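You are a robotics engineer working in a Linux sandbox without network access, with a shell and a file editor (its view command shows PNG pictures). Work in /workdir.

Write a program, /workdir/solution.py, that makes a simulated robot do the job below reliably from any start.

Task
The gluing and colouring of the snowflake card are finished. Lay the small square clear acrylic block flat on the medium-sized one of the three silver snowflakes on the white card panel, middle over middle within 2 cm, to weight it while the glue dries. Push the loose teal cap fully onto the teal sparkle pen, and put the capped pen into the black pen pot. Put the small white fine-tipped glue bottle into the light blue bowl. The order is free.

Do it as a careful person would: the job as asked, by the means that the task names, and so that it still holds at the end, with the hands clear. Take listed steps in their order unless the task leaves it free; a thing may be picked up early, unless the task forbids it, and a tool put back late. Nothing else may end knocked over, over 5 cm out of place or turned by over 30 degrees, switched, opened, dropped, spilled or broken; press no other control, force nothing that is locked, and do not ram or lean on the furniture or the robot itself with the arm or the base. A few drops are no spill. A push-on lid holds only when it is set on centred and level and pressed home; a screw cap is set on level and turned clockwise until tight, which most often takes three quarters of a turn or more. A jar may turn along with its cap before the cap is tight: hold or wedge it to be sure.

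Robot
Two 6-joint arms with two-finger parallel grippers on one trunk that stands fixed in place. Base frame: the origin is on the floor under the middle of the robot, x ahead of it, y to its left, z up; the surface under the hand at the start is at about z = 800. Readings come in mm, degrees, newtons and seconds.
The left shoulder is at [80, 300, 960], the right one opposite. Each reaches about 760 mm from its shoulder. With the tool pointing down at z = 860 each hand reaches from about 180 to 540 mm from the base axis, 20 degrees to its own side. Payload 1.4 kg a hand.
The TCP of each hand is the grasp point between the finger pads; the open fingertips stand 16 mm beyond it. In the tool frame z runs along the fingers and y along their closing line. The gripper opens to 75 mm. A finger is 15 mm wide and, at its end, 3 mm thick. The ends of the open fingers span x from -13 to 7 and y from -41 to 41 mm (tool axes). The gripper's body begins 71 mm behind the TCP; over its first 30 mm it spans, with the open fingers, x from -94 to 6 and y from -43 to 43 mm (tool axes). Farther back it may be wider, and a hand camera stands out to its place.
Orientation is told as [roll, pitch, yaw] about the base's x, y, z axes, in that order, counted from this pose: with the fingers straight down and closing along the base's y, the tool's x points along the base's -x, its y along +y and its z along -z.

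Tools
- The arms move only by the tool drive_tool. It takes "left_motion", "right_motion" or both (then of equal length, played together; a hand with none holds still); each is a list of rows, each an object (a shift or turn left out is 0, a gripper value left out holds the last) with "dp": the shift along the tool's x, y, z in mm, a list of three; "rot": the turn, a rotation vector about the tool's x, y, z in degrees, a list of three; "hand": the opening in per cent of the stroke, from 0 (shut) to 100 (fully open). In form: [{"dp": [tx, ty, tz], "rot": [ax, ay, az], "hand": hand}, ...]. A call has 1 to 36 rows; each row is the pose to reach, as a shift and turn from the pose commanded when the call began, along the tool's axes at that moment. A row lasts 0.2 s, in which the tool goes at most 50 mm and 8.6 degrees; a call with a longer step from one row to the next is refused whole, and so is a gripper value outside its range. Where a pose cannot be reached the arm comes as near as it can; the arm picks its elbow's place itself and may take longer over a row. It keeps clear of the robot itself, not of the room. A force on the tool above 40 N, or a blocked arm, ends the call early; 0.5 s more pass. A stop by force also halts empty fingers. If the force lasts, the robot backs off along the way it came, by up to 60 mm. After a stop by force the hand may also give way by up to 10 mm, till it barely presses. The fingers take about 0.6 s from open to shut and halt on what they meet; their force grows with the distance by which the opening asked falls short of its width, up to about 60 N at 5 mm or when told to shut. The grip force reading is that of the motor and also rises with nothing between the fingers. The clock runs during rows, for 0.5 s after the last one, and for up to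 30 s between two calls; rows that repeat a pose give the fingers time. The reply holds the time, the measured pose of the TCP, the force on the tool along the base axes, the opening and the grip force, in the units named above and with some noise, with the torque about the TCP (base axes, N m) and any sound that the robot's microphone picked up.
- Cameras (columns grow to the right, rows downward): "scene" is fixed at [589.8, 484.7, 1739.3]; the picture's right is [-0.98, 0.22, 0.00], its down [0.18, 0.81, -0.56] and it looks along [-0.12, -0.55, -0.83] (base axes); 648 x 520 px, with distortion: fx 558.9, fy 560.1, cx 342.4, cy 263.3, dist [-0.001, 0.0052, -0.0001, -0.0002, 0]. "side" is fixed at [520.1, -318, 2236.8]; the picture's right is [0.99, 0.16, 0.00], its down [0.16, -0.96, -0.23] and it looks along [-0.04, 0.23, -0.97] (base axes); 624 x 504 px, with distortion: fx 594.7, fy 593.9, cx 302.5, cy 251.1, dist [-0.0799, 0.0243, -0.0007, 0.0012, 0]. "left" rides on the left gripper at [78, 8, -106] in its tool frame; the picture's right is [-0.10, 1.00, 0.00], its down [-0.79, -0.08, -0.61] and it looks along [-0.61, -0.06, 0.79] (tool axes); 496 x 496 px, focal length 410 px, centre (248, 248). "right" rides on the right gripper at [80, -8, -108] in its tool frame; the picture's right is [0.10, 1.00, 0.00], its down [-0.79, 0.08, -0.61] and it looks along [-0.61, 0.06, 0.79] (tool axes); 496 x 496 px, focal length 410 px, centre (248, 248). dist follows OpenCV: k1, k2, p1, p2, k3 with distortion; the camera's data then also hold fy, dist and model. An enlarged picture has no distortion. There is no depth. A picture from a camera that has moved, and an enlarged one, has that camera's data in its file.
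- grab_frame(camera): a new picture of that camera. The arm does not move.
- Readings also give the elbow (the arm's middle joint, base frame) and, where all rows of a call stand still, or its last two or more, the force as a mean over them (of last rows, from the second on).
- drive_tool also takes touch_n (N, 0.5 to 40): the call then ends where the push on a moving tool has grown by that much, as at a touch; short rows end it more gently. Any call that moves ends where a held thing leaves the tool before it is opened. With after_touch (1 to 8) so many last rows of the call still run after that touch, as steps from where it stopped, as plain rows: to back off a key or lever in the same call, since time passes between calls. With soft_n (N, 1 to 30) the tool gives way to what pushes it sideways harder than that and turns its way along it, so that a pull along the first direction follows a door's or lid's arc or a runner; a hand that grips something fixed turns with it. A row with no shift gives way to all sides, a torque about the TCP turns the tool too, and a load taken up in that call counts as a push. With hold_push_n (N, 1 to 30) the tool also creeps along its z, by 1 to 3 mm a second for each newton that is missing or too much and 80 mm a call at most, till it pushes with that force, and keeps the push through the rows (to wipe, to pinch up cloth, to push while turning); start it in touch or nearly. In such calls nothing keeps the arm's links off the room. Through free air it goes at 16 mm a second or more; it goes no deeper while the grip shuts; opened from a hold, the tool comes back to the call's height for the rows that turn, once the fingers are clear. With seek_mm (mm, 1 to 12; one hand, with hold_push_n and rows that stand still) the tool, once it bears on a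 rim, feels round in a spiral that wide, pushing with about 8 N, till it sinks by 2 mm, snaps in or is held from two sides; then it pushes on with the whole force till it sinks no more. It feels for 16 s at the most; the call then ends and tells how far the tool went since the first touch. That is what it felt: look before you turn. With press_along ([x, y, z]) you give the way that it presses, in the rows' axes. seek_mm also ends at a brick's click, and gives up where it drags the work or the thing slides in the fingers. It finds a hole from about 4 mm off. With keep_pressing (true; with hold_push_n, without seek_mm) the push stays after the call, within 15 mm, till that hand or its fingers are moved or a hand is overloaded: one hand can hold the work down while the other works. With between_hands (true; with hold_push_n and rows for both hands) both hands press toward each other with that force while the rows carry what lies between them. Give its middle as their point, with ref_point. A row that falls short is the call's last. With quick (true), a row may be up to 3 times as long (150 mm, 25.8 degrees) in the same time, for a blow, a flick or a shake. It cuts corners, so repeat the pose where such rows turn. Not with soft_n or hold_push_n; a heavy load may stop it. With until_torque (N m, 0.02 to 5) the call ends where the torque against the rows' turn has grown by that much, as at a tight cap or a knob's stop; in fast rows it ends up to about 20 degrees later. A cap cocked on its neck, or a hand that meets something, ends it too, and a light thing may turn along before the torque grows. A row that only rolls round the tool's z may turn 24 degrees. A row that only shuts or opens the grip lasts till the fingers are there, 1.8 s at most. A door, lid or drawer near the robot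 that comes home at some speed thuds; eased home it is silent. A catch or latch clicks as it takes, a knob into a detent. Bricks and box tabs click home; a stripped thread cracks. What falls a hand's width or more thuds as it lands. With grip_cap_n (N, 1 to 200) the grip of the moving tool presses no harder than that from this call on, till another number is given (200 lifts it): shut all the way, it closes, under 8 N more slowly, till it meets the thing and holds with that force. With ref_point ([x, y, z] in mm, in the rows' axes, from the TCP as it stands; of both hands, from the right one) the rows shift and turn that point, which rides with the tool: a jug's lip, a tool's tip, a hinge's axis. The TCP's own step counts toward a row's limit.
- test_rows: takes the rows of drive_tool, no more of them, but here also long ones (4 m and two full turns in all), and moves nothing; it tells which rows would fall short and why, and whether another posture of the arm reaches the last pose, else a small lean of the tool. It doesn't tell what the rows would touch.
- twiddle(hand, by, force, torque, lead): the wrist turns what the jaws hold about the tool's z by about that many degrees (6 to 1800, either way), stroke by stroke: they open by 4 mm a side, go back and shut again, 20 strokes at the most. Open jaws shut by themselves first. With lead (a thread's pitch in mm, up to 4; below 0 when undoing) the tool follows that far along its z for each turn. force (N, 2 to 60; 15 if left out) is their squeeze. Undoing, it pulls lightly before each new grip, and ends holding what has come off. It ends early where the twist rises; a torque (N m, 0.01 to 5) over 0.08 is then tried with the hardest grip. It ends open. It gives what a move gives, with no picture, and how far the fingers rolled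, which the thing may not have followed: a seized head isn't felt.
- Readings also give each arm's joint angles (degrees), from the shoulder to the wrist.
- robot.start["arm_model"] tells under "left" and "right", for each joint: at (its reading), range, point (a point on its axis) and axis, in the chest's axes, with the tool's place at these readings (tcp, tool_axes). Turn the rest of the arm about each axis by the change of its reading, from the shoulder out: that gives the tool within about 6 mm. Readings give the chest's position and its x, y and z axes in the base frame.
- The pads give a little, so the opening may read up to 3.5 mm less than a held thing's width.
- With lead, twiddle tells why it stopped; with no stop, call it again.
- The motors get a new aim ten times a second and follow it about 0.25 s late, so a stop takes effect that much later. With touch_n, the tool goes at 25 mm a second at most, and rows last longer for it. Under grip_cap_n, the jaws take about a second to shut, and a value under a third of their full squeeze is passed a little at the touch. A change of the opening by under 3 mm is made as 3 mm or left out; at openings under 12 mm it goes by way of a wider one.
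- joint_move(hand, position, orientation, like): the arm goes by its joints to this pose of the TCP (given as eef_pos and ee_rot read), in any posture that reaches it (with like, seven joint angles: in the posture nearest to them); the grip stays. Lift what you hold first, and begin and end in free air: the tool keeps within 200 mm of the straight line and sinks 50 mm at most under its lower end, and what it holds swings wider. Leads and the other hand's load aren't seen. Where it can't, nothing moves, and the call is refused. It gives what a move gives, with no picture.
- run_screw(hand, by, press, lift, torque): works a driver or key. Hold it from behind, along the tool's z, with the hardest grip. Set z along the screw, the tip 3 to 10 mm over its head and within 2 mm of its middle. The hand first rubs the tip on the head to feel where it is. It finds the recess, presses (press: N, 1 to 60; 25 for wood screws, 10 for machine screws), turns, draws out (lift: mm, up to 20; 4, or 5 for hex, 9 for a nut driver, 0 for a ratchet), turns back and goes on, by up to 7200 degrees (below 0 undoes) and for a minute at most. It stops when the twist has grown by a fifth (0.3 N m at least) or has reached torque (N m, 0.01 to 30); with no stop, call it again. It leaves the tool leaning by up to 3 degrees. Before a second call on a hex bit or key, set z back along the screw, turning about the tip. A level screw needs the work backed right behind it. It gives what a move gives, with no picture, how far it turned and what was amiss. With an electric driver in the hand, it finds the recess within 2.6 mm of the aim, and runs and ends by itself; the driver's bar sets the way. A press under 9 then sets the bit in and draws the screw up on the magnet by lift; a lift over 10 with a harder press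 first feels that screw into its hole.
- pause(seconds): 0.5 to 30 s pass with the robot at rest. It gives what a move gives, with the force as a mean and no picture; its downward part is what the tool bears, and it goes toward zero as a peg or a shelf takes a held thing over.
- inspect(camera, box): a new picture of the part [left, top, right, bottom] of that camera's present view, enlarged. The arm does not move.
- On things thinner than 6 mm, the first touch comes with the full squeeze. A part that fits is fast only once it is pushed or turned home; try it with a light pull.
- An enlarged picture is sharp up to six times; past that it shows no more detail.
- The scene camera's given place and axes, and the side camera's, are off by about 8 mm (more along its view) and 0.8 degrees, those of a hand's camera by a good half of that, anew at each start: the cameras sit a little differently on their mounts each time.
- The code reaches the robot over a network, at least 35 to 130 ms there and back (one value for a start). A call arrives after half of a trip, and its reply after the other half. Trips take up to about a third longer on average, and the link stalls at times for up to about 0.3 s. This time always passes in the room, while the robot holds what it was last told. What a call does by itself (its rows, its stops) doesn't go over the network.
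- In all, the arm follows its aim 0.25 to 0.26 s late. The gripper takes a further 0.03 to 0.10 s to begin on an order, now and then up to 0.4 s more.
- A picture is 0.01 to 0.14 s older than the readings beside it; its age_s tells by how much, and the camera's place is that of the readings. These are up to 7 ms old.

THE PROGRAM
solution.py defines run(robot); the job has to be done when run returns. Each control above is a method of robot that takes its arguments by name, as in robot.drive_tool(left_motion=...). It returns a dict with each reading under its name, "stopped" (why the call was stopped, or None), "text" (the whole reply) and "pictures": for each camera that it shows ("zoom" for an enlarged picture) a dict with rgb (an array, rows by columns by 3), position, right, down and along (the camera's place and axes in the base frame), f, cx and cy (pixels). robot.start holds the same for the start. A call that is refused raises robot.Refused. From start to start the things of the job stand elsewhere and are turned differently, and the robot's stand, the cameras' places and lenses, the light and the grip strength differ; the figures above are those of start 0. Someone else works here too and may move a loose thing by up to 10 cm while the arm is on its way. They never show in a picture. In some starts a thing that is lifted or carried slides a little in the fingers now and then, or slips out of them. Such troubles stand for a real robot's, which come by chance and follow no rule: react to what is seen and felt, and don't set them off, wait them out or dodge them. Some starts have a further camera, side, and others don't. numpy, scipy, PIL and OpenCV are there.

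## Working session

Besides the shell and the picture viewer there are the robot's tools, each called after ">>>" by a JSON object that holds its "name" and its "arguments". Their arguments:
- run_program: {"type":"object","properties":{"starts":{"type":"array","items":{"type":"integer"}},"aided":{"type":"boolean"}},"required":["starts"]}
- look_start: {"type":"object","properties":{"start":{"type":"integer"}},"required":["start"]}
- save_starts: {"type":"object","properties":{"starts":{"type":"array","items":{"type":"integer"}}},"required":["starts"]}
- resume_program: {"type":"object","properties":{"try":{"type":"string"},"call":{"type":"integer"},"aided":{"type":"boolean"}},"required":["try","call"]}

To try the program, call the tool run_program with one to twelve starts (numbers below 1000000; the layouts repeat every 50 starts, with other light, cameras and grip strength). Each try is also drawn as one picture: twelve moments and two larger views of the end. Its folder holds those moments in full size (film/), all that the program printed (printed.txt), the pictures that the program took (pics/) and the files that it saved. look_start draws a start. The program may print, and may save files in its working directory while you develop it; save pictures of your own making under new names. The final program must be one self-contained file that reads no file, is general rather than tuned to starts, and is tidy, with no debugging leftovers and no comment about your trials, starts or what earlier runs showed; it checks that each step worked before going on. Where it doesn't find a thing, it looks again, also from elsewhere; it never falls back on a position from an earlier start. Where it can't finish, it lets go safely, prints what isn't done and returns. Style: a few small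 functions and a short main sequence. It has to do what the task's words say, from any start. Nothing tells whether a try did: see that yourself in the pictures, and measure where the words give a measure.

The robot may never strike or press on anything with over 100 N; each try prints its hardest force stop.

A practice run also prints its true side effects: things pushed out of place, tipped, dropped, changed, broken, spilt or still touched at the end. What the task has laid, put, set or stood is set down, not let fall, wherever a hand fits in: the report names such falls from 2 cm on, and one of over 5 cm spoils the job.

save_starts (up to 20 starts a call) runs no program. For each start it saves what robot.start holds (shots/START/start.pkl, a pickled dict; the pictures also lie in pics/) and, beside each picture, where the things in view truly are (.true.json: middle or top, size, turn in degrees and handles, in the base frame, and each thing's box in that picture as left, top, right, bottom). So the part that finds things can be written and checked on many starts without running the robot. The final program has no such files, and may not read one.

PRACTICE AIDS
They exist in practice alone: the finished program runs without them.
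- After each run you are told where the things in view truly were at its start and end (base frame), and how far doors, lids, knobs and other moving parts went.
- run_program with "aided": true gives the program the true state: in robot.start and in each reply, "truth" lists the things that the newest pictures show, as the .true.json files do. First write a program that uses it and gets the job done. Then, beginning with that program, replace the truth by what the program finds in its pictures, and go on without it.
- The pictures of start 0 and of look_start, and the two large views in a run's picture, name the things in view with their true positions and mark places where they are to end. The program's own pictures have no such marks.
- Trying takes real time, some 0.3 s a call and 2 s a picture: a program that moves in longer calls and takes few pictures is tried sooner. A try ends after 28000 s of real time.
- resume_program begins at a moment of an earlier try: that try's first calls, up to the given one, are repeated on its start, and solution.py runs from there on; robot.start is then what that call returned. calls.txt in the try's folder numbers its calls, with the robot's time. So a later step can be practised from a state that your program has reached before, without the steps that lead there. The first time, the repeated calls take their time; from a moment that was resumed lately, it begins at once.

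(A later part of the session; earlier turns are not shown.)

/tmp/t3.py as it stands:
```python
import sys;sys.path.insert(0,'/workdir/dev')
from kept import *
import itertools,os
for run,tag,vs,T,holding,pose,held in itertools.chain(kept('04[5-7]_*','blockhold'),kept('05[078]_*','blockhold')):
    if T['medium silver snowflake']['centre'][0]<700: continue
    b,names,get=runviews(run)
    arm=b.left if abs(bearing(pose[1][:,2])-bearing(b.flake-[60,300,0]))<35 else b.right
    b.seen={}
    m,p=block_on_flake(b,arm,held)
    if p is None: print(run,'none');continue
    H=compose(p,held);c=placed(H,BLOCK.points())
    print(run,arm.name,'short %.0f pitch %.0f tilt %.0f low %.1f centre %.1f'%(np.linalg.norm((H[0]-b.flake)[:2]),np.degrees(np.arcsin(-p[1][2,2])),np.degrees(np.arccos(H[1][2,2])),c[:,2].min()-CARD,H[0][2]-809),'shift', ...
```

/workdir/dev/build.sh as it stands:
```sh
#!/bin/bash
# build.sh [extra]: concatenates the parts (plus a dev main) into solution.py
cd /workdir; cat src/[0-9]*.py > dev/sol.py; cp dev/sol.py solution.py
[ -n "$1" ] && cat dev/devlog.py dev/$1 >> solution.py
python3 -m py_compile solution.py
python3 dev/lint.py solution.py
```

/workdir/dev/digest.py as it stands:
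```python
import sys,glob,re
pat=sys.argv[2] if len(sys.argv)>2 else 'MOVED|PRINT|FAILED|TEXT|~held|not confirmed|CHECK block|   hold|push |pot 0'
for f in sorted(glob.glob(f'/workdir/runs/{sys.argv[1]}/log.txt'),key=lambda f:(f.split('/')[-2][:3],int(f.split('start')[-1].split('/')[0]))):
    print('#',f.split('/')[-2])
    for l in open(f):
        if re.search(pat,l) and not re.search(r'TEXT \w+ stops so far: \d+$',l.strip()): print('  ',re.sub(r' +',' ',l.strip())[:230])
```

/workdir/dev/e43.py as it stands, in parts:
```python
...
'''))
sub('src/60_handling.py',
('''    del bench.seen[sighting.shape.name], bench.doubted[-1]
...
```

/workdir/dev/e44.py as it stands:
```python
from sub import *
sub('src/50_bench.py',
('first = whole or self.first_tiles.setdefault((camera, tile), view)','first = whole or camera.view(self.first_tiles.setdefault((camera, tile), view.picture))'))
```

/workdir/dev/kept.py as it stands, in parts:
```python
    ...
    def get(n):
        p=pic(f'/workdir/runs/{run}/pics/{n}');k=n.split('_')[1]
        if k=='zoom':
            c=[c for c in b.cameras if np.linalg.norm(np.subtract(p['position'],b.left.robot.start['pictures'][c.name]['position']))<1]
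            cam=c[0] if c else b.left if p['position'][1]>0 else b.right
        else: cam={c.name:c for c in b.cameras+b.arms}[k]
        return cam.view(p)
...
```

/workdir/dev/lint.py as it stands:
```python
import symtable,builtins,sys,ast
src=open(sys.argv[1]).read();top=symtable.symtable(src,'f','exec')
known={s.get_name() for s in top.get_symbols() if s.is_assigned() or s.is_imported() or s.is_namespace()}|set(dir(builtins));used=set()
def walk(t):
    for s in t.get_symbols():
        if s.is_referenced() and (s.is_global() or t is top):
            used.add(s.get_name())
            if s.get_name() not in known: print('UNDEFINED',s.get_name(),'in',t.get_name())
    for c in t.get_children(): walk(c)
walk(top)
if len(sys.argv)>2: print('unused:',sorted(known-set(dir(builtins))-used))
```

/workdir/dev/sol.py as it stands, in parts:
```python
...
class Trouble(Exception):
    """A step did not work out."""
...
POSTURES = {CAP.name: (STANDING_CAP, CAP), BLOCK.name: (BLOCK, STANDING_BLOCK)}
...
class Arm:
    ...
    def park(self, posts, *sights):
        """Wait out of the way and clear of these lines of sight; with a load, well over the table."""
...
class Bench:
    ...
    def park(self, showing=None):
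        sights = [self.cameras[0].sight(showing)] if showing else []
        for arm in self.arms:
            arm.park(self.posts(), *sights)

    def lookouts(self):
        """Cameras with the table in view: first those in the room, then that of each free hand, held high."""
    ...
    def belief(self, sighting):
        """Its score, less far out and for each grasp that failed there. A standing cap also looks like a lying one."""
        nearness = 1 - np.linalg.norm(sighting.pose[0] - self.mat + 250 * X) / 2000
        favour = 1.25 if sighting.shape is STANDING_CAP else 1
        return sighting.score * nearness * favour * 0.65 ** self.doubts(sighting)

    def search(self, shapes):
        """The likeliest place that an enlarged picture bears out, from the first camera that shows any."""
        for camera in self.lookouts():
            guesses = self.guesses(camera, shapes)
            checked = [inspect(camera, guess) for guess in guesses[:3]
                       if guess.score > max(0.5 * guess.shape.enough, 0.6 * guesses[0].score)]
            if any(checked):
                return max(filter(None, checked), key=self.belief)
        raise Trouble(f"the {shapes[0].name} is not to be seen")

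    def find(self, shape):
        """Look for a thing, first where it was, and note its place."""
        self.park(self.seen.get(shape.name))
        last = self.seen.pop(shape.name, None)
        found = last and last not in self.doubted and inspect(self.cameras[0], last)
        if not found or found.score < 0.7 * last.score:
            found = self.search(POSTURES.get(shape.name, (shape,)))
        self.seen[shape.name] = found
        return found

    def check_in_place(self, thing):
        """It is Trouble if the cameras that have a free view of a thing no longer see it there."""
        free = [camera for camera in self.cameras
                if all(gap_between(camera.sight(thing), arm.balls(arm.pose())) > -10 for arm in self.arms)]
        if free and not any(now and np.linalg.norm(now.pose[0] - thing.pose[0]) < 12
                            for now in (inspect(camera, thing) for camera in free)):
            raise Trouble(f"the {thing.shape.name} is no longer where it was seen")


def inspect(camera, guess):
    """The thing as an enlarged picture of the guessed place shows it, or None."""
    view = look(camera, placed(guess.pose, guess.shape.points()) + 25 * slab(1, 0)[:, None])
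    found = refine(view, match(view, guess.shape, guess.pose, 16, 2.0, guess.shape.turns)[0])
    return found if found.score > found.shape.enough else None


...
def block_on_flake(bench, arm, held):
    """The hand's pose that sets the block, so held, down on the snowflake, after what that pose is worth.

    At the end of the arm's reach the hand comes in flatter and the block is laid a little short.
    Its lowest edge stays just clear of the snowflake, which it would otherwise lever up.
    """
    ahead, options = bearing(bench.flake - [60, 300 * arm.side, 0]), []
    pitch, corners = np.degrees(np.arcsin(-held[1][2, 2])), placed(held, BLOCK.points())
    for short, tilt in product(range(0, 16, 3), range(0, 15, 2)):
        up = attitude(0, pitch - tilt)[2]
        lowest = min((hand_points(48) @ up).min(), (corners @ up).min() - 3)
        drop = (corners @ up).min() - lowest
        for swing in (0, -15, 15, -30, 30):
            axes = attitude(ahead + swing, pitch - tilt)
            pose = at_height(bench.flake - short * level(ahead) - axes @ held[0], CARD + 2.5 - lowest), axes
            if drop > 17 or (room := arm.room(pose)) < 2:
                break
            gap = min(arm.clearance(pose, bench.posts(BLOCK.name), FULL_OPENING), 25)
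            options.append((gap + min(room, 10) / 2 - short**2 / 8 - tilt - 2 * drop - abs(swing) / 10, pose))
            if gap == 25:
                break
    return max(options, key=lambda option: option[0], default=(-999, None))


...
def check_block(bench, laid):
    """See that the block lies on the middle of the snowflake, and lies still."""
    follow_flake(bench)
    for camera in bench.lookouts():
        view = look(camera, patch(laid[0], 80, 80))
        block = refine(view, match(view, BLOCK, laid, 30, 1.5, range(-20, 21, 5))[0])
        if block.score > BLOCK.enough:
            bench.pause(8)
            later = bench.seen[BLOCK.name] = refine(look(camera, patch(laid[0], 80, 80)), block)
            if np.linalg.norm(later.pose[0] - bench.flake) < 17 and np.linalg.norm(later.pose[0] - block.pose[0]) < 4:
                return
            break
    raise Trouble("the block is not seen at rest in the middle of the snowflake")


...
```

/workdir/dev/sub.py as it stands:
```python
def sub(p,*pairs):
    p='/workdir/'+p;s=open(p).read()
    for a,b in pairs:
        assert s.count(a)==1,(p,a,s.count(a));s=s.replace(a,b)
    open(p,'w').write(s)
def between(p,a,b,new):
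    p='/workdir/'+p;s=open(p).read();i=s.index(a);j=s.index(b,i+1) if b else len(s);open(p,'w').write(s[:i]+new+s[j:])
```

```bash
cd /workdir && cat > /tmp/e.py <<'EOF'
import sys; sys.path.insert(0,'/workdir/dev')
from sub import *
between('src/50_bench.py','    def search(self, shapes):','    def check_in_place(','''    def search(self, shapes):
        """The likeliest place that an enlarged picture bears out. One camera after another looks, until it is sure."""
        found = []
        for camera in self.lookouts():
            guesses = self.guesses(camera, shapes)
            checked = [inspect(camera, guess) for guess in guesses[:3]
                       if guess.score > max(0.5 * guess.shape.enough, 0.6 * guesses[0].score)]
            found += filter(None, checked)
            if any(self.belief(sighting) > 1.3 * sighting.shape.enough for sighting in found):
                break
        if not found:
            raise Trouble(f"the {shapes[0].name} is not to be seen")
        return max(found, key=self.belief)

    def find(self, shape):
        """Look for a thing, first where it was, and note its place."""
        self.park(self.seen.get(shape.name))
        last = self.seen.pop(shape.name, None)
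        again = (inspect(camera, last) for camera in self.cameras if last and last not in self.doubted)
        found = next((now for now in again if now and now.score > 0.7 * last.score), None)
        self.seen[shape.name] = found or self.search(POSTURES.get(shape.name, (shape,)))
        return self.seen[shape.name]

''')
sub('src/60_handling.py',("range(0, 16, 3), range(0, 15, 2)","range(0, 16, 3), range(0, 21, 2)"),("if drop > 17 or","if drop > 30 or"),
("bench.flake) < 17 and","bench.flake) < 18 and"))
EOF
python3 /tmp/e.py && dev/build.sh m_g.py; awk 'length>120' dev/sol.py; timeout 300 python3 /tmp/t3.py | awk '$4>5'
```

```text
UNDEFINED tweak in run
045_start60 left short 6 pitch 36 tilt 6 low 5.5 centre 8.0 shift [-1.2 -0.3 -2.5]
045_start61 left short 12 pitch 32 tilt 10 low 14.3 centre 18.3 shift [-30.5   6.1   3.9]
046_start74 left short 6 pitch 36 tilt 6 low 5.5 centre 8.0 shift [-2.2 -7.3 -1.1]
046_start75 left short 9 pitch 32 tilt 10 low 14.2 centre 18.3 shift [-21.6   1.3   5.7]
046_start76 left short 6 pitch 34 tilt 8 low 8.1 centre 11.3 shift [-8.4 -3.9  3.1]
047_start86 left short 6 pitch 36 tilt 6 low 5.5 centre 7.9 shift [ 5.2 -0.1  0.6]
047_start87 right short 6 pitch 36 tilt 6 low 5.5 centre 8.0 shift [ 4.5  7.7 -0.4]
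050_start83 left short 6 pitch 36 tilt 6 low 5.5 centre 8.1 shift [ 8.3  0.4 -1.2]
057_start102 right short 6 pitch 36 tilt 6 low 5.5 centre 8.0 shift [ 6.8  2.  -0.1]
057_start133 left short 6 pitch 36 tilt 6 low 5.5 centre 8.0 shift [9.  1.6 0.8]
058_start111 left short 12 pitch 32 tilt 10 low 14.3 centre 18.3 shift [-30.1   7.    3.8]
```

```bash
cd /workdir && cat dev/m_t.py | head -40; cat > dev/m_r.py <<'EOF'

def tweak(bench):
    G=globals();cb=G['check_block'];n=[0]
    def check(b,laid):
        cb(b,laid);n[0]+=1
        if n[0]==1 and b.flake[0]>700: raise Trouble('induced')
    G['check_block']=check
EOF
cd dev; cat m_g.py m_r.py > m_tmp.py; ./build.sh m_tmp.py
```

```text
import glob
def which(robot):
    import json
    for n in range(40):
        T={t['name']:t for f in glob.glob(f'/workdir/shots/{n}/pics/*.true.json') for t in json.load(open(f))['things']}
        if all(np.allclose(T[k]['centre'],TRUTH[k]['centre'],atol=2) for k in ('medium silver snowflake','pen pot','blue sorting bowl') if k in T and k in TRUTH): return n
def tweak(bench):
    """a mishap of my own making: the fingers open for a moment"""
    G=globals();n=which(bench.left.robot);plan=PLAN[n];LOG('PLAN',n,plan)
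    jobs,name,armname,calls=plan
    for j in ('put_glue_in_bowl','cap_and_pot_pen','lay_block_on_flake'):
        if j[0] not in jobs: G[j]=lambda b:None
    dr=Arm.drive;count=[0]
    def drive(s,steps,**o):
        if s.held and s.name==armname and s.held.shape is G[name]:
            count[0]+=1
            if count[0]==calls:
                LOG('PRINT induced drop',name,s.holding()[0]);CARRIED.add(NAMES[s.held.shape.name])
                s.grip(s.opening()+9);s.call([{}]*3);s.grip(0,30)
        dr(s,steps,**o)
    Arm.drive=drive
```

>>> {"name": "run_program", "arguments": {"starts": [111,161,125,119,120,121,123,124], "aided": true}}

```text
start 111: the program ran to its end; ended at 529 s after 367 calls; force stops 0; side effects: none; picture: runs/059_start111/film.png
truly, at the start (base frame, mm): small acrylic block middle [492.0, 82.0, 805.0], turned -117.0 degrees; medium silver snowflake middle [727.0, 103.0, 804.0], turned -88.0 degrees; teal sparkle pen middle [495.0, 199.0, 806.0], turned -90.0 degrees; pen pot middle [424.0, 323.0, 849.0], turned -99.0 degrees; fine-tip glue bottle middle [575.0, -20.0, 812.0], turned -90.0 degrees; blue sorting bowl middle [455.0, -242.0, 821.0], turned 102.0 degrees; pencil middle [449.0, 303.0, 889.0], turned 142.0 degrees; pen middle [451.0, 332.0, 875.0], turned -163.0 degrees; pen middle [419.0, 295.0, 875.0], turned 83.0 degrees; marker pen middle [429.0, 339.0, 871.0], turned 7.0 degrees; pen middle [398.0, 312.0, 875.0], turned 21.0 degrees; pencil middle [399.0, 343.0, 889.0], turned -37.0 degrees; teal pen cap middle [560.0, 230.0, 820.0], turned -90.0 degrees; large acrylic block middle [655.0, 375.0, 806.0], turned -82.0 degrees; white background card middle [670.0, 500.0, 800.0], turned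 -94.0 degrees; silver sparkle pen middle [664.0, -268.0, 806.0], turned 95.0 degrees
truly, at the end (base frame, mm): small acrylic block middle [717.0, 103.0, 809.0], turned -107.0 degrees; medium silver snowflake middle [727.0, 103.0, 804.0], turned -88.0 degrees; teal sparkle pen middle [425.0, 316.0, 873.0], turned -1.0 degrees; pen pot middle [424.0, 323.0, 849.0], turned -99.0 degrees; fine-tip glue bottle middle [459.0, -238.0, 828.0], turned -39.0 degrees; blue sorting bowl middle [455.0, -242.0, 821.0], turned 101.0 degrees; teal pen cap middle [425.0, 316.0, 929.0], turned -132.0 degrees; pencil middle [399.0, 343.0, 889.0], turned -37.0 degrees; pen middle [398.0, 312.0, 875.0], turned 21.0 degrees; pen middle [419.0, 295.0, 875.0], turned 83.0 degrees; pencil middle [449.0, 303.0, 889.0], turned 142.0 degrees; marker pen middle [429.0, 339.0, 871.0], turned 7.0 degrees; pen middle [451.0, 332.0, 875.0], turned -163.0 degrees; glue nozzle middle [483.0, -209.0, 841.0], turned -39.0 degrees

start 161: the program ran to its end; ended at 571 s after 380 calls; force stops 0; side effects: none; picture: runs/059_start161/film.png
truly, at the start (base frame, mm): small acrylic block middle [492.0, 82.0, 805.0], turned -117.0 degrees; medium silver snowflake middle [727.0, 103.0, 804.0], turned -88.0 degrees; teal sparkle pen middle [495.0, 199.0, 806.0], turned -90.0 degrees; pen pot middle [424.0, 323.0, 849.0], turned -99.0 degrees; fine-tip glue bottle middle [575.0, -20.0, 812.0], turned -90.0 degrees; blue sorting bowl middle [455.0, -242.0, 821.0], turned 102.0 degrees; pencil middle [449.0, 303.0, 889.0], turned 142.0 degrees; pen middle [451.0, 332.0, 875.0], turned -163.0 degrees; marker pen middle [429.0, 339.0, 871.0], turned 7.0 degrees; pen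 middle [419.0, 295.0, 875.0], turned 83.0 degrees; pen middle [398.0, 312.0, 875.0], turned 21.0 degrees; pencil middle [399.0, 343.0, 889.0], turned -37.0 degrees; teal pen cap middle [560.0, 230.0, 820.0], turned -90.0 degrees; large acrylic block middle [655.0, 375.0, 806.0], turned -82.0 degrees; white background card middle [670.0, 500.0, 800.0], turned -94.0 degrees; silver sparkle pen middle [664.0, -268.0, 806.0], turned 95.0 degrees
truly, at the end (base frame, mm): small acrylic block middle [720.0, 103.0, 809.0], turned -106.0 degrees; medium silver snowflake middle [727.0, 102.0, 804.0], turned -88.0 degrees; teal sparkle pen middle [424.0, 313.0, 873.0], turned 31.0 degrees; pen pot middle [424.0, 323.0, 849.0], turned -99.0 degrees; fine-tip glue bottle middle [454.0, -243.0, 827.0], turned -39.0 degrees; blue sorting bowl middle [455.0, -242.0, 821.0], turned 102.0 degrees; teal pen cap middle [424.0, 313.0, 929.0], turned -129.0 degrees; pencil middle [399.0, 343.0, 889.0], turned -37.0 degrees; pen middle [398.0, 312.0, 875.0], turned 21.0 degrees; pen middle [419.0, 295.0, 875.0], turned 83.0 degrees; pencil middle [449.0, 303.0, 889.0], turned 142.0 degrees; marker pen middle [429.0, 339.0, 871.0], turned 7.0 degrees; pen middle [451.0, 332.0, 875.0], turned -163.0 degrees; glue nozzle middle [478.0, -213.0, 838.0], turned -39.0 degrees

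start 125: the program ran to its end; ended at 575 s after 397 calls; force stops 0; side effects: none; picture: runs/059_start125/film.png
truly, at the start (base frame, mm): small acrylic block middle [558.0, -5.0, 805.0], turned 165.0 degrees; medium silver snowflake middle [727.0, 53.0, 804.0], turned -88.0 degrees; teal sparkle pen middle [495.0, 149.0, 806.0], turned -90.0 degrees; pen pot middle [545.0, 379.0, 849.0], turned 73.0 degrees; fine-tip glue bottle middle [575.0, -70.0, 812.0], turned -90.0 degrees; blue sorting bowl middle [483.0, -210.0, 821.0], turned 47.0 degrees; pen middle [517.0, 373.0, 875.0], turned 9.0 degrees; marker pen middle [538.0, 364.0, 871.0], turned 180.0 degrees; pencil middle [523.0, 402.0, 889.0], turned -46.0 degrees; pencil middle [567.0, 356.0, 889.0], turned 135.0 degrees; pen middle [554.0, 406.0, 875.0], turned -105.0 degrees; pen middle [573.0, 387.0, 875.0], turned -167.0 degrees; teal pen cap middle [560.0, 180.0, 820.0], turned -90.0 degrees; large acrylic block middle [655.0, 325.0, 806.0], turned -82.0 degrees; silver sparkle pen middle [664.0, -318.0, 806.0], turned 95.0 degrees; silver pen cap middle [669.0, -374.0, 806.0], turned 95.0 degrees
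truly, at the end (base frame, mm): small acrylic block middle [720.0, 54.0, 809.0], turned 160.0 degrees; medium silver snowflake middle [727.0, 52.0, 804.0], turned -88.0 degrees; teal sparkle pen middle [552.0, 380.0, 873.0], turned 18.0 degrees; pen pot middle [545.0, 379.0, 849.0], turned 73.0 degrees; fine-tip glue bottle middle [487.0, -211.0, 828.0], turned -92.0 degrees; blue sorting bowl middle [483.0, -210.0, 821.0], turned 47.0 degrees; teal pen cap middle [552.0, 380.0, 929.0], turned -21.0 degrees; pencil middle [523.0, 402.0, 889.0], turned -46.0 degrees; pen middle [517.0, 373.0, 875.0], turned 9.0 degrees; marker pen middle [538.0, 364.0, 871.0], turned 180.0 degrees; pencil middle [567.0, 356.0, 889.0], turned 135.0 degrees; pen middle [554.0, 406.0, 875.0], turned -105.0 degrees; pen middle [573.0, 387.0, 875.0], turned -167.0 degrees; glue nozzle middle [525.0, -212.0, 840.0], turned -92.0 degrees

start 119: the program ran to its end; ended at 427 s after 288 calls; force stops 0; side effects: none; picture: runs/059_start119/film.png
truly, at the start (base frame, mm): small acrylic block middle [452.0, -12.0, 805.0], turned 69.0 degrees; medium silver snowflake middle [627.0, 3.0, 804.0], turned -88.0 degrees; teal sparkle pen middle [395.0, 99.0, 806.0], turned -90.0 degrees; pen pot middle [380.0, 329.0, 849.0], turned -158.0 degrees; fine-tip glue bottle middle [475.0, -120.0, 812.0], turned -90.0 degrees; blue sorting bowl middle [433.0, -360.0, 821.0], turned -144.0 degrees; large acrylic block middle [555.0, 275.0, 806.0], turned -82.0 degrees; pen middle [402.0, 311.0, 875.0], turned 138.0 degrees; marker pen middle [396.0, 333.0, 871.0], turned -51.0 degrees; pencil middle [376.0, 297.0, 889.0], turned 83.0 degrees; pencil middle [384.0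, 361.0, 889.0], turned -96.0 degrees; white background card middle [570.0, 400.0, 800.0], turned -94.0 degrees; pen middle [354.0, 319.0, 875.0], turned 24.0 degrees; pen middle [357.0, 346.0, 875.0], turned -38.0 degrees; cream note card middle [655.0, 275.0, 800.0], turned -87.0 degrees; teal pen cap middle [460.0, 130.0, 820.0], turned -90.0 degrees
truly, at the end (base frame, mm): small acrylic block middle [627.0, 1.0, 809.0], turned 152.0 degrees; medium silver snowflake middle [627.0, 3.0, 804.0], turned -88.0 degrees; teal sparkle pen middle [379.0, 326.0, 873.0], turned 2.0 degrees; pen pot middle [380.0, 329.0, 849.0], turned -158.0 degrees; fine-tip glue bottle middle [433.0, -360.0, 827.0], turned -61.0 degrees; blue sorting bowl middle [433.0, -360.0, 821.0], turned -144.0 degrees; teal pen cap middle [379.0, 326.0, 929.0], turned -36.0 degrees; pencil middle [376.0, 297.0, 889.0], turned 83.0 degrees; pencil middle [384.0, 361.0, 889.0], turned -96.0 degrees; pen middle [354.0, 319.0, 875.0], turned 24.0 degrees; pen middle [357.0, 346.0, 875.0], turned -38.0 degrees; pen middle [402.0, 311.0, 875.0], turned 138.0 degrees; marker pen middle [396.0, 333.0, 871.0], turned -51.0 degrees; glue nozzle middle [466.0, -341.0, 839.0], turned -61.0 degrees; silver sparkle pen middle [564.0, -368.0, 806.0], turned 95.0 degrees; large acrylic block middle [555.0, 275.0, 806.0], turned -82.0 degrees
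truly, parts that move: die press crank turns from 0 (shut) to 1440 (open) degrees: 0 at the start, 0 to 0 on the way, 0 at the end

start 120: the program ran to its end; ended at 402 s after 289 calls; force stops 0; side effects: none; picture: runs/059_start120/film.png
truly, at the start (base frame, mm): small acrylic block middle [475.0, 83.0, 805.0], turned 99.0 degrees; medium silver snowflake middle [677.0, 103.0, 804.0], turned -88.0 degrees; teal sparkle pen middle [445.0, 199.0, 806.0], turned -90.0 degrees; pen pot middle [485.0, 388.0, 849.0], turned 61.0 degrees; fine-tip glue bottle middle [525.0, -20.0, 812.0], turned -90.0 degrees; blue sorting bowl middle [504.0, -270.0, 821.0], turned 77.0 degrees; pen middle [457.0, 388.0, 875.0], turned -3.0 degrees; marker pen middle [475.0, 375.0, 871.0], turned 168.0 degrees; pencil middle [502.0, 361.0, 889.0], turned 123.0 degrees; pencil middle [468.0, 415.0, 889.0], turned -58.0 degrees; pen middle [514.0, 390.0, 875.0], turned -179.0 degrees; teal pen cap middle [510.0, 230.0, 820.0], turned -90.0 degrees; pen middle [499.0, 412.0, 875.0], turned -117.0 degrees; silver sparkle pen middle [614.0, -268.0, 806.0], turned 95.0 degrees; large acrylic block middle [605.0, 375.0, 806.0], turned -82.0 degrees; silver pen cap middle [619.0, -324.0, 806.0], turned 95.0 degrees
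truly, at the end (base frame, mm): small acrylic block middle [680.0, 101.0, 809.0], turned 72.0 degrees; medium silver snowflake middle [676.0, 103.0, 804.0], turned -88.0 degrees; teal sparkle pen middle [494.0, 388.0, 873.0], turned 31.0 degrees; pen pot middle [485.0, 388.0, 849.0], turned 61.0 degrees; fine-tip glue bottle middle [506.0, -272.0, 828.0], turned -89.0 degrees; blue sorting bowl middle [504.0, -270.0, 821.0], turned 77.0 degrees; teal pen cap middle [494.0, 388.0, 929.0], turned -66.0 degrees; pen middle [457.0, 388.0, 875.0], turned -3.0 degrees; pencil middle [468.0, 415.0, 889.0], turned -58.0 degrees; marker pen middle [475.0, 375.0, 871.0], turned 168.0 degrees; pencil middle [502.0, 361.0, 889.0], turned 123.0 degrees; pen middle [499.0, 412.0, 875.0], turned -117.0 degrees; pen middle [514.0, 390.0, 875.0], turned -179.0 degrees; glue nozzle middle [544.0, -271.0, 840.0], turned -89.0 degrees; large acrylic block middle [605.0, 375.0, 806.0], turned -82.0 degrees; medium snowflake die middle [595.0, -425.0, 800.0], turned -90.0 degrees

start 121: the program ran to its end; ended at 432 s after 289 calls; force stops 0; side effects: none; picture: runs/059_start121/film.png
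truly, at the start (base frame, mm): small acrylic block middle [387.0, -25.0, 805.0], turned 49.0 degrees; medium silver snowflake middle [627.0, 3.0, 804.0], turned -88.0 degrees; teal sparkle pen middle [395.0, 99.0, 806.0], turned -90.0 degrees; pen pot middle [399.0, 345.0, 849.0], turned -41.0 degrees; fine-tip glue bottle middle [475.0, -120.0, 812.0], turned -90.0 degrees; blue sorting bowl middle [362.0, -256.0, 821.0], turned 175.0 degrees; pen middle [420.0, 326.0, 875.0], turned 141.0 degrees; pencil middle [429.0, 356.0, 889.0], turned -160.0 degrees; large acrylic block middle [555.0, 275.0, 806.0], turned -82.0 degrees; pen middle [395.0, 317.0, 875.0], turned 79.0 degrees; pen middle [405.0, 373.0, 875.0], turned -105.0 degrees; marker pen middle [388.0, 358.0, 871.0], turned 66.0 degrees; pencil middle [369.0, 334.0, 889.0], turned 21.0 degrees; white background card middle [570.0, 400.0, 800.0], turned -94.0 degrees; cream note card middle [655.0, 275.0, 800.0], turned -87.0 degrees; teal pen cap middle [460.0, 130.0, 820.0], turned -90.0 degrees
truly, at the end (base frame, mm): small acrylic block middle [627.0, 3.0, 809.0], turned 62.0 degrees; medium silver snowflake middle [626.0, 3.0, 804.0], turned -88.0 degrees; teal sparkle pen middle [406.0, 341.0, 873.0], turned -42.0 degrees; pen pot middle [399.0, 345.0, 849.0], turned -41.0 degrees; fine-tip glue bottle middle [361.0, -256.0, 827.0], turned -20.0 degrees; blue sorting bowl middle [362.0, -256.0, 821.0], turned 175.0 degrees; teal pen cap middle [406.0, 341.0, 929.0], turned -76.0 degrees; pencil middle [369.0, 334.0, 889.0], turned 21.0 degrees; pen middle [395.0, 317.0, 875.0], turned 79.0 degrees; pencil middle [429.0, 356.0, 889.0], turned -160.0 degrees; pen middle [405.0, 373.0, 875.0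], turned -105.0 degrees; marker pen middle [388.0, 358.0, 871.0], turned 66.0 degrees; pen middle [420.0, 326.0, 875.0], turned 141.0 degrees; glue nozzle middle [373.0, -220.0, 838.0], turned -20.0 degrees; large acrylic block middle [555.0, 275.0, 806.0], turned -82.0 degrees; silver sparkle pen middle [564.0, -368.0, 806.0], turned 95.0 degrees

start 123: the program ran to its end; ended at 425 s after 287 calls; force stops 0; side effects: none; picture: runs/059_start123/film.png
truly, at the start (base frame, mm): small acrylic block middle [496.0, 95.0, 805.0], turned 100.0 degrees; medium silver snowflake middle [677.0, 53.0, 804.0], turned -88.0 degrees; teal sparkle pen middle [445.0, 149.0, 806.0], turned -90.0 degrees; pen pot middle [477.0, 382.0, 849.0], turned 26.0 degrees; fine-tip glue bottle middle [525.0, -70.0, 812.0], turned -90.0 degrees; blue sorting bowl middle [377.0, -157.0, 821.0], turned -167.0 degrees; marker pen middle [461.0, 377.0, 871.0], turned 132.0 degrees; pencil middle [475.0, 350.0, 889.0], turned 88.0 degrees; pen middle [454.0, 399.0, 875.0], turned -38.0 degrees; pen middle [501.0, 367.0, 875.0], turned 146.0 degrees; pencil middle [479.0, 414.0, 889.0], turned -93.0 degrees; pen middle [503.0, 393.0, 875.0], turned -152.0 degrees; silver sparkle pen middle [614.0, -318.0, 806.0], turned 95.0 degrees; teal pen cap middle [510.0, 180.0, 820.0], turned -90.0 degrees; silver pen cap middle [619.0, -374.0, 806.0], turned 95.0 degrees; gold sparkle pen middle [651.0, -322.0, 806.0], turned 98.0 degrees
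truly, at the end (base frame, mm): small acrylic block middle [677.0, 51.0, 809.0], turned 68.0 degrees; medium silver snowflake middle [676.0, 53.0, 804.0], turned -88.0 degrees; teal sparkle pen middle [483.0, 384.0, 873.0], turned -7.0 degrees; pen pot middle [477.0, 382.0, 849.0], turned 26.0 degrees; fine-tip glue bottle middle [375.0, -158.0, 827.0], turned -14.0 degrees; blue sorting bowl middle [377.0, -157.0, 821.0], turned -167.0 degrees; teal pen cap middle [483.0, 384.0, 929.0], turned -31.0 degrees; pencil middle [475.0, 350.0, 889.0], turned 88.0 degrees; pen middle [454.0, 399.0, 875.0], turned -38.0 degrees; marker pen middle [461.0, 377.0, 871.0], turned 132.0 degrees; pencil middle [479.0, 414.0, 889.0], turned -93.0 degrees; pen middle [501.0, 367.0, 875.0], turned 146.0 degrees; pen middle [503.0, 393.0, 875.0], turned -152.0 degrees; glue nozzle middle [382.0, -120.0, 839.0], turned -14.0 degrees; large acrylic block middle [605.0, 325.0, 806.0], turned -82.0 degrees; silver sparkle pen middle [614.0, -318.0, 806.0], turned 95.0 degrees

start 124: the program ran to its end; ended at 459 s after 330 calls; force stops 0; side effects: none; picture: runs/059_start124/film.png
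truly, at the start (base frame, mm): small acrylic block middle [506.0, -18.0, 805.0], turned -15.0 degrees; medium silver snowflake middle [727.0, 3.0, 804.0], turned -88.0 degrees; teal sparkle pen middle [495.0, 99.0, 806.0], turned -90.0 degrees; pen pot middle [434.0, 319.0, 849.0], turned 38.0 degrees; fine-tip glue bottle middle [575.0, -120.0, 812.0], turned -90.0 degrees; blue sorting bowl middle [435.0, -293.0, 821.0], turned -178.0 degrees; pen middle [408.0, 330.0, 875.0], turned -26.0 degrees; marker pen middle [420.0, 310.0, 871.0], turned 145.0 degrees; pencil middle [429.0, 351.0, 889.0], turned -81.0 degrees; pencil middle [439.0, 288.0, 889.0], turned 100.0 degrees; pen middle [457.0, 336.0, 875.0], turned -140.0 degrees; pen middle [461.0, 310.0, 875.0], turned 158.0 degrees; silver sparkle pen middle [664.0, -368.0, 806.0], turned 95.0 degrees; glue nozzle middle [615.0, -120.0, 812.0], turned -90.0 degrees; silver pen cap middle [669.0, -424.0, 806.0], turned 95.0 degrees; teal pen cap middle [560.0, 130.0, 820.0], turned -90.0 degrees
truly, at the end (base frame, mm): small acrylic block middle [722.0, 4.0, 809.0], turned -24.0 degrees; medium silver snowflake middle [727.0, 2.0, 804.0], turned -88.0 degrees; teal sparkle pen middle [439.0, 321.0, 873.0], turned 12.0 degrees; pen pot middle [434.0, 319.0, 849.0], turned 38.0 degrees; fine-tip glue bottle middle [438.0, -293.0, 828.0], turned -61.0 degrees; blue sorting bowl middle [435.0, -293.0, 821.0], turned -178.0 degrees; teal pen cap middle [439.0, 321.0, 929.0], turned -46.0 degrees; pencil middle [429.0, 351.0, 889.0], turned -81.0 degrees; pen middle [408.0, 330.0, 875.0], turned -26.0 degrees; pencil middle [439.0, 288.0, 889.0], turned 100.0 degrees; marker pen middle [420.0, 310.0, 871.0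], turned 145.0 degrees; pen middle [457.0, 336.0, 875.0], turned -140.0 degrees; pen middle [461.0, 310.0, 875.0], turned 158.0 degrees; glue nozzle middle [471.0, -275.0, 840.0], turned -61.0 degrees
```

```bash
cd /workdir; python3 dev/digest.py '059_*' 'MOVED|PRINT|CRASH|TEXT|~held|CHECK block|inspect (left|right|side)' | grep -v "joint 4 at its end" | cut -c1-170; grep -A14 induced runs/059_start111/log.txt | cut -c1-150;  grep -A14 induced runs/059_start125/log.txt | cut -c1-150
```

```text
# 059_start111
   251s inspect side pen@[454.4 -0.8 805.5]/0:1.00 -> pen@[454.6 0.1 805.5]/-11:0.62 cpu0.4
   251s PRINT Setback: the pen had to be moved first.
   ~held teal sparkle pen right off in tool by [ 6.8 2.8 -5. ] scene 312.6
   CHECK block 0.5 seen [-10.1 0.4 5. ] true [-10. 0. 5.]
   473s PRINT Setback: induced.
   476s inspect side block@[721.6 102.6 809. ]/73:0.50 -> block@[721.1 102.7 809. ]/73:0.49 cpu0.1
   476s PRINT Setback: no hand can get at the block.
   488s inspect side block@[721.1 102.7 809. ]/73:0.49 -> block@[721.1 102.7 809. ]/73:0.50 cpu0.1
   488s PRINT Setback: no hand can get at the block.
   503s inspect side block@[721.1 102.7 809. ]/73:0.50 -> block@[721.1 102.7 809. ]/73:0.50 cpu0.1
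   503s PRINT Setback: no hand can get at the block.
   514s inspect side block@[721.1 102.7 809. ]/73:0.50 -> block@[721.1 102.7 809. ]/73:0.50 cpu0.1
   514s PRINT Setback: no hand can get at the block.
   529s PRINT Not done: the block is not on the snowflake.
# 059_start119
   CHECK block 0.55 seen [ 0.8 -1.4 5. ] true [ 0. -2. 5.]
   427s PRINT Done.
# 059_start120
   ~held teal pen cap left off in tool by [-10.5 -2.4 6. ] left 255.0
   ~held teal pen cap left off in tool by [ 0. 0.2 -0.9] right 278.3
   ~held teal sparkle pen left off in tool by [ 5.3 -0.9 -6. ] scene 318.2
   CHECK block 0.59 seen [ 3.1 -1.6 5. ] true [ 4. -2. 5.]
   402s PRINT Done.
# 059_start121
   CHECK block 0.51 seen [-1.3 1.5 5. ] true [1. 0. 5.]
   432s PRINT Done.
# 059_start123
   CHECK block 0.47 seen [ 1. -1.4 5. ] true [ 1. -2. 5.]
   425s PRINT Done.
# 059_start124
   11s inspect side pen pot@[442. 319.5 898. ]/0:0.65 -> pen pot@[442. 319. 898.]/0:0.63 cpu0.1
   134s inspect side pen pot@[442. 319. 898.]/0:0.63 -> pen pot@[435. 317. 898.]/0:0.60 cpu0.1
   134s inspect side pen@[497.4 98.7 805.5]/90:0.61 -> pen@[497.4 98.7 805.5]/90:0.72 cpu0.5
   134s inspect side cap@[561.9 130.2 820. ]/0:0.36 -> cap@[561.9 130.2 820. ]/0:0.45 cpu0.0
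   196s inspect side pen@[497.4 98.7 805.5]/90:0.72 -> pen@[497.4 98.7 805.5]/90:0.72 cpu0.5
   252s inspect side cap@[561.9 130.2 820. ]/0:0.45 -> cap@[561.9 130.2 820. ]/0:0.44 cpu0.0
   356s inspect side pen pot@[434. 317. 898.]/0:0.63 -> pen pot@[435.5 316.5 898. ]/0:0.66 cpu0.1
   CHECK block 0.58 seen [-4.7 1.1 5. ] true [-5. 2. 5.]
   407s PRINT Setback: induced.
   411s PRINT Setback: no hand can get at the block.
   422s PRINT Setback: no hand can get at the block.
   435s PRINT Setback: no hand can get at the block.
   446s PRINT Setback: no hand can get at the block.
   459s PRINT Not done: the block is not on the snowflake.
# 059_start125
   TEXT left stopped in row 4 (left hand): the held thing left the tool; the commanded pose is now the measured one
   417s PRINT Setback: left hand: stopped in row 4 (left hand): the held thing left the tool; the commanded pose is now the measured one.
   453s PRINT Setback: the left hand misses the block.
   ~MOVED small acrylic block [553. -4. 805.] -> [477. 53. 805.] yaw 166.0 tilt 0 between 443s and 466s
   CHECK block 0.36 seen [-6.9 2. 5. ] true [-7. 2. 5.]
   519s PRINT Setback: induced.
   522s PRINT Setback: no hand can get at the block.
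   534s PRINT Setback: no hand can get at the block.
   549s PRINT Setback: no hand can get at the block.
   560s PRINT Setback: no hand can get at the block.
   575s PRINT Not done: the block is not on the snowflake.
# 059_start161
   294s inspect side pen@[453. -4. 805.5]/0:1.00 -> pen@[454. -1.6 805.5]/-50:0.59 cpu0.5
   294s PRINT Setback: the pen had to be moved first.
   CHECK block 0.6 seen [-7.3 0.8 5. ] true [-7. 1. 5.]
   515s PRINT Setback: induced.
   519s inspect side block@[724.4 102.5 809. ]/74:0.60 -> block@[724.9 102.4 809. ]/74:0.59 cpu0.1
   519s PRINT Setback: no hand can get at the block.
   530s inspect side block@[724.9 102.4 809. ]/74:0.59 -> block@[724.9 102.4 809. ]/74:0.59 cpu0.1
   530s PRINT Setback: no hand can get at the block.
   545s inspect side block@[724.9 102.4 809. ]/74:0.59 -> block@[724.9 102.4 809. ]/74:0.60 cpu0.1
   545s PRINT Setback: no hand can get at the block.
   556s inspect side block@[724.9 102.4 809. ]/74:0.60 -> block@[724.9 102.4 809. ]/74:0.59 cpu0.1
   556s PRINT Setback: no hand can get at the block.
   570s PRINT Not done: the block is not on the snowflake.
473s PRINT Setback: induced.
  flake [-1.  2.  0.] 0.076
  blockfit [-10.1  -4.5   5. ] 0.13
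476s inspect scene block@[721.6 102.6 809. ]/73:0.50 ->  cpu0.1
  blockfit [-10.5   0.5   5. ] 0.49
476s inspect side block@[721.6 102.6 809. ]/73:0.50 -> block@[721.1 102.7 809. ]/73:0.49 cpu0.1
476s best_grasp block@[721.1 102.7 809. ]/73:0.49 ->  cpu0.2
476s best_grasp block@[721.1 102.7 809. ]/73:0.49 ->  cpu5.2
476s PRINT Setback: no hand can get at the block.
  flake [-1.  2.  0.] 0.076
  blockfit [-9.6  0.2  5. ] 0.08
488s inspect scene block@[721.1 102.7 809. ]/73:0.49 ->  cpu0.1
  blockfit [-10.5   0.5   5. ] 0.5
488s inspect side block@[721.1 102.7 809. ]/73:0.49 -> block@[721.1 102.7 809. ]/73:0.50 cpu0.1
488s best_grasp block@[721.1 102.7 809. ]/73:0.50 ->  cpu0.2
519s PRINT Setback: induced.
  flake [-1.  1.  0.] 0.079
  blockfit [-7.1  1.5  5. ] 0.41
522s inspect scene block@[722.5  54.8 809. ]/70:0.36 -> block@[722.4  54.4 809. ]/70:0.41 cpu0.1
522s best_grasp block@[722.4  54.4 809. ]/70:0.41 ->  cpu0.2
522s best_grasp block@[722.4  54.4 809. ]/70:0.41 ->  cpu5.4
522s PRINT Setback: no hand can get at the block.
  flake [-1.  1.  0.] 0.079
  blockfit [-7.6  1.7  5. ] 0.4
534s inspect scene block@[722.4  54.4 809. ]/70:0.41 -> block@[721.9  54.5 809. ]/70:0.40 cpu0.1
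534s best_grasp block@[721.9  54.5 809. ]/70:0.40 ->  cpu0.2
534s best_grasp block@[721.9  54.5 809. ]/70:0.40 ->  cpu5.6
534s PRINT Setback: no hand can get at the block.
  flake [-1.  1.  0.] 0.079
  blockfit [-7.1  1.5  5. ] 0.35
```

```bash
cd /workdir && dev/build.sh m_g.py
```

```text
UNDEFINED tweak in run
```

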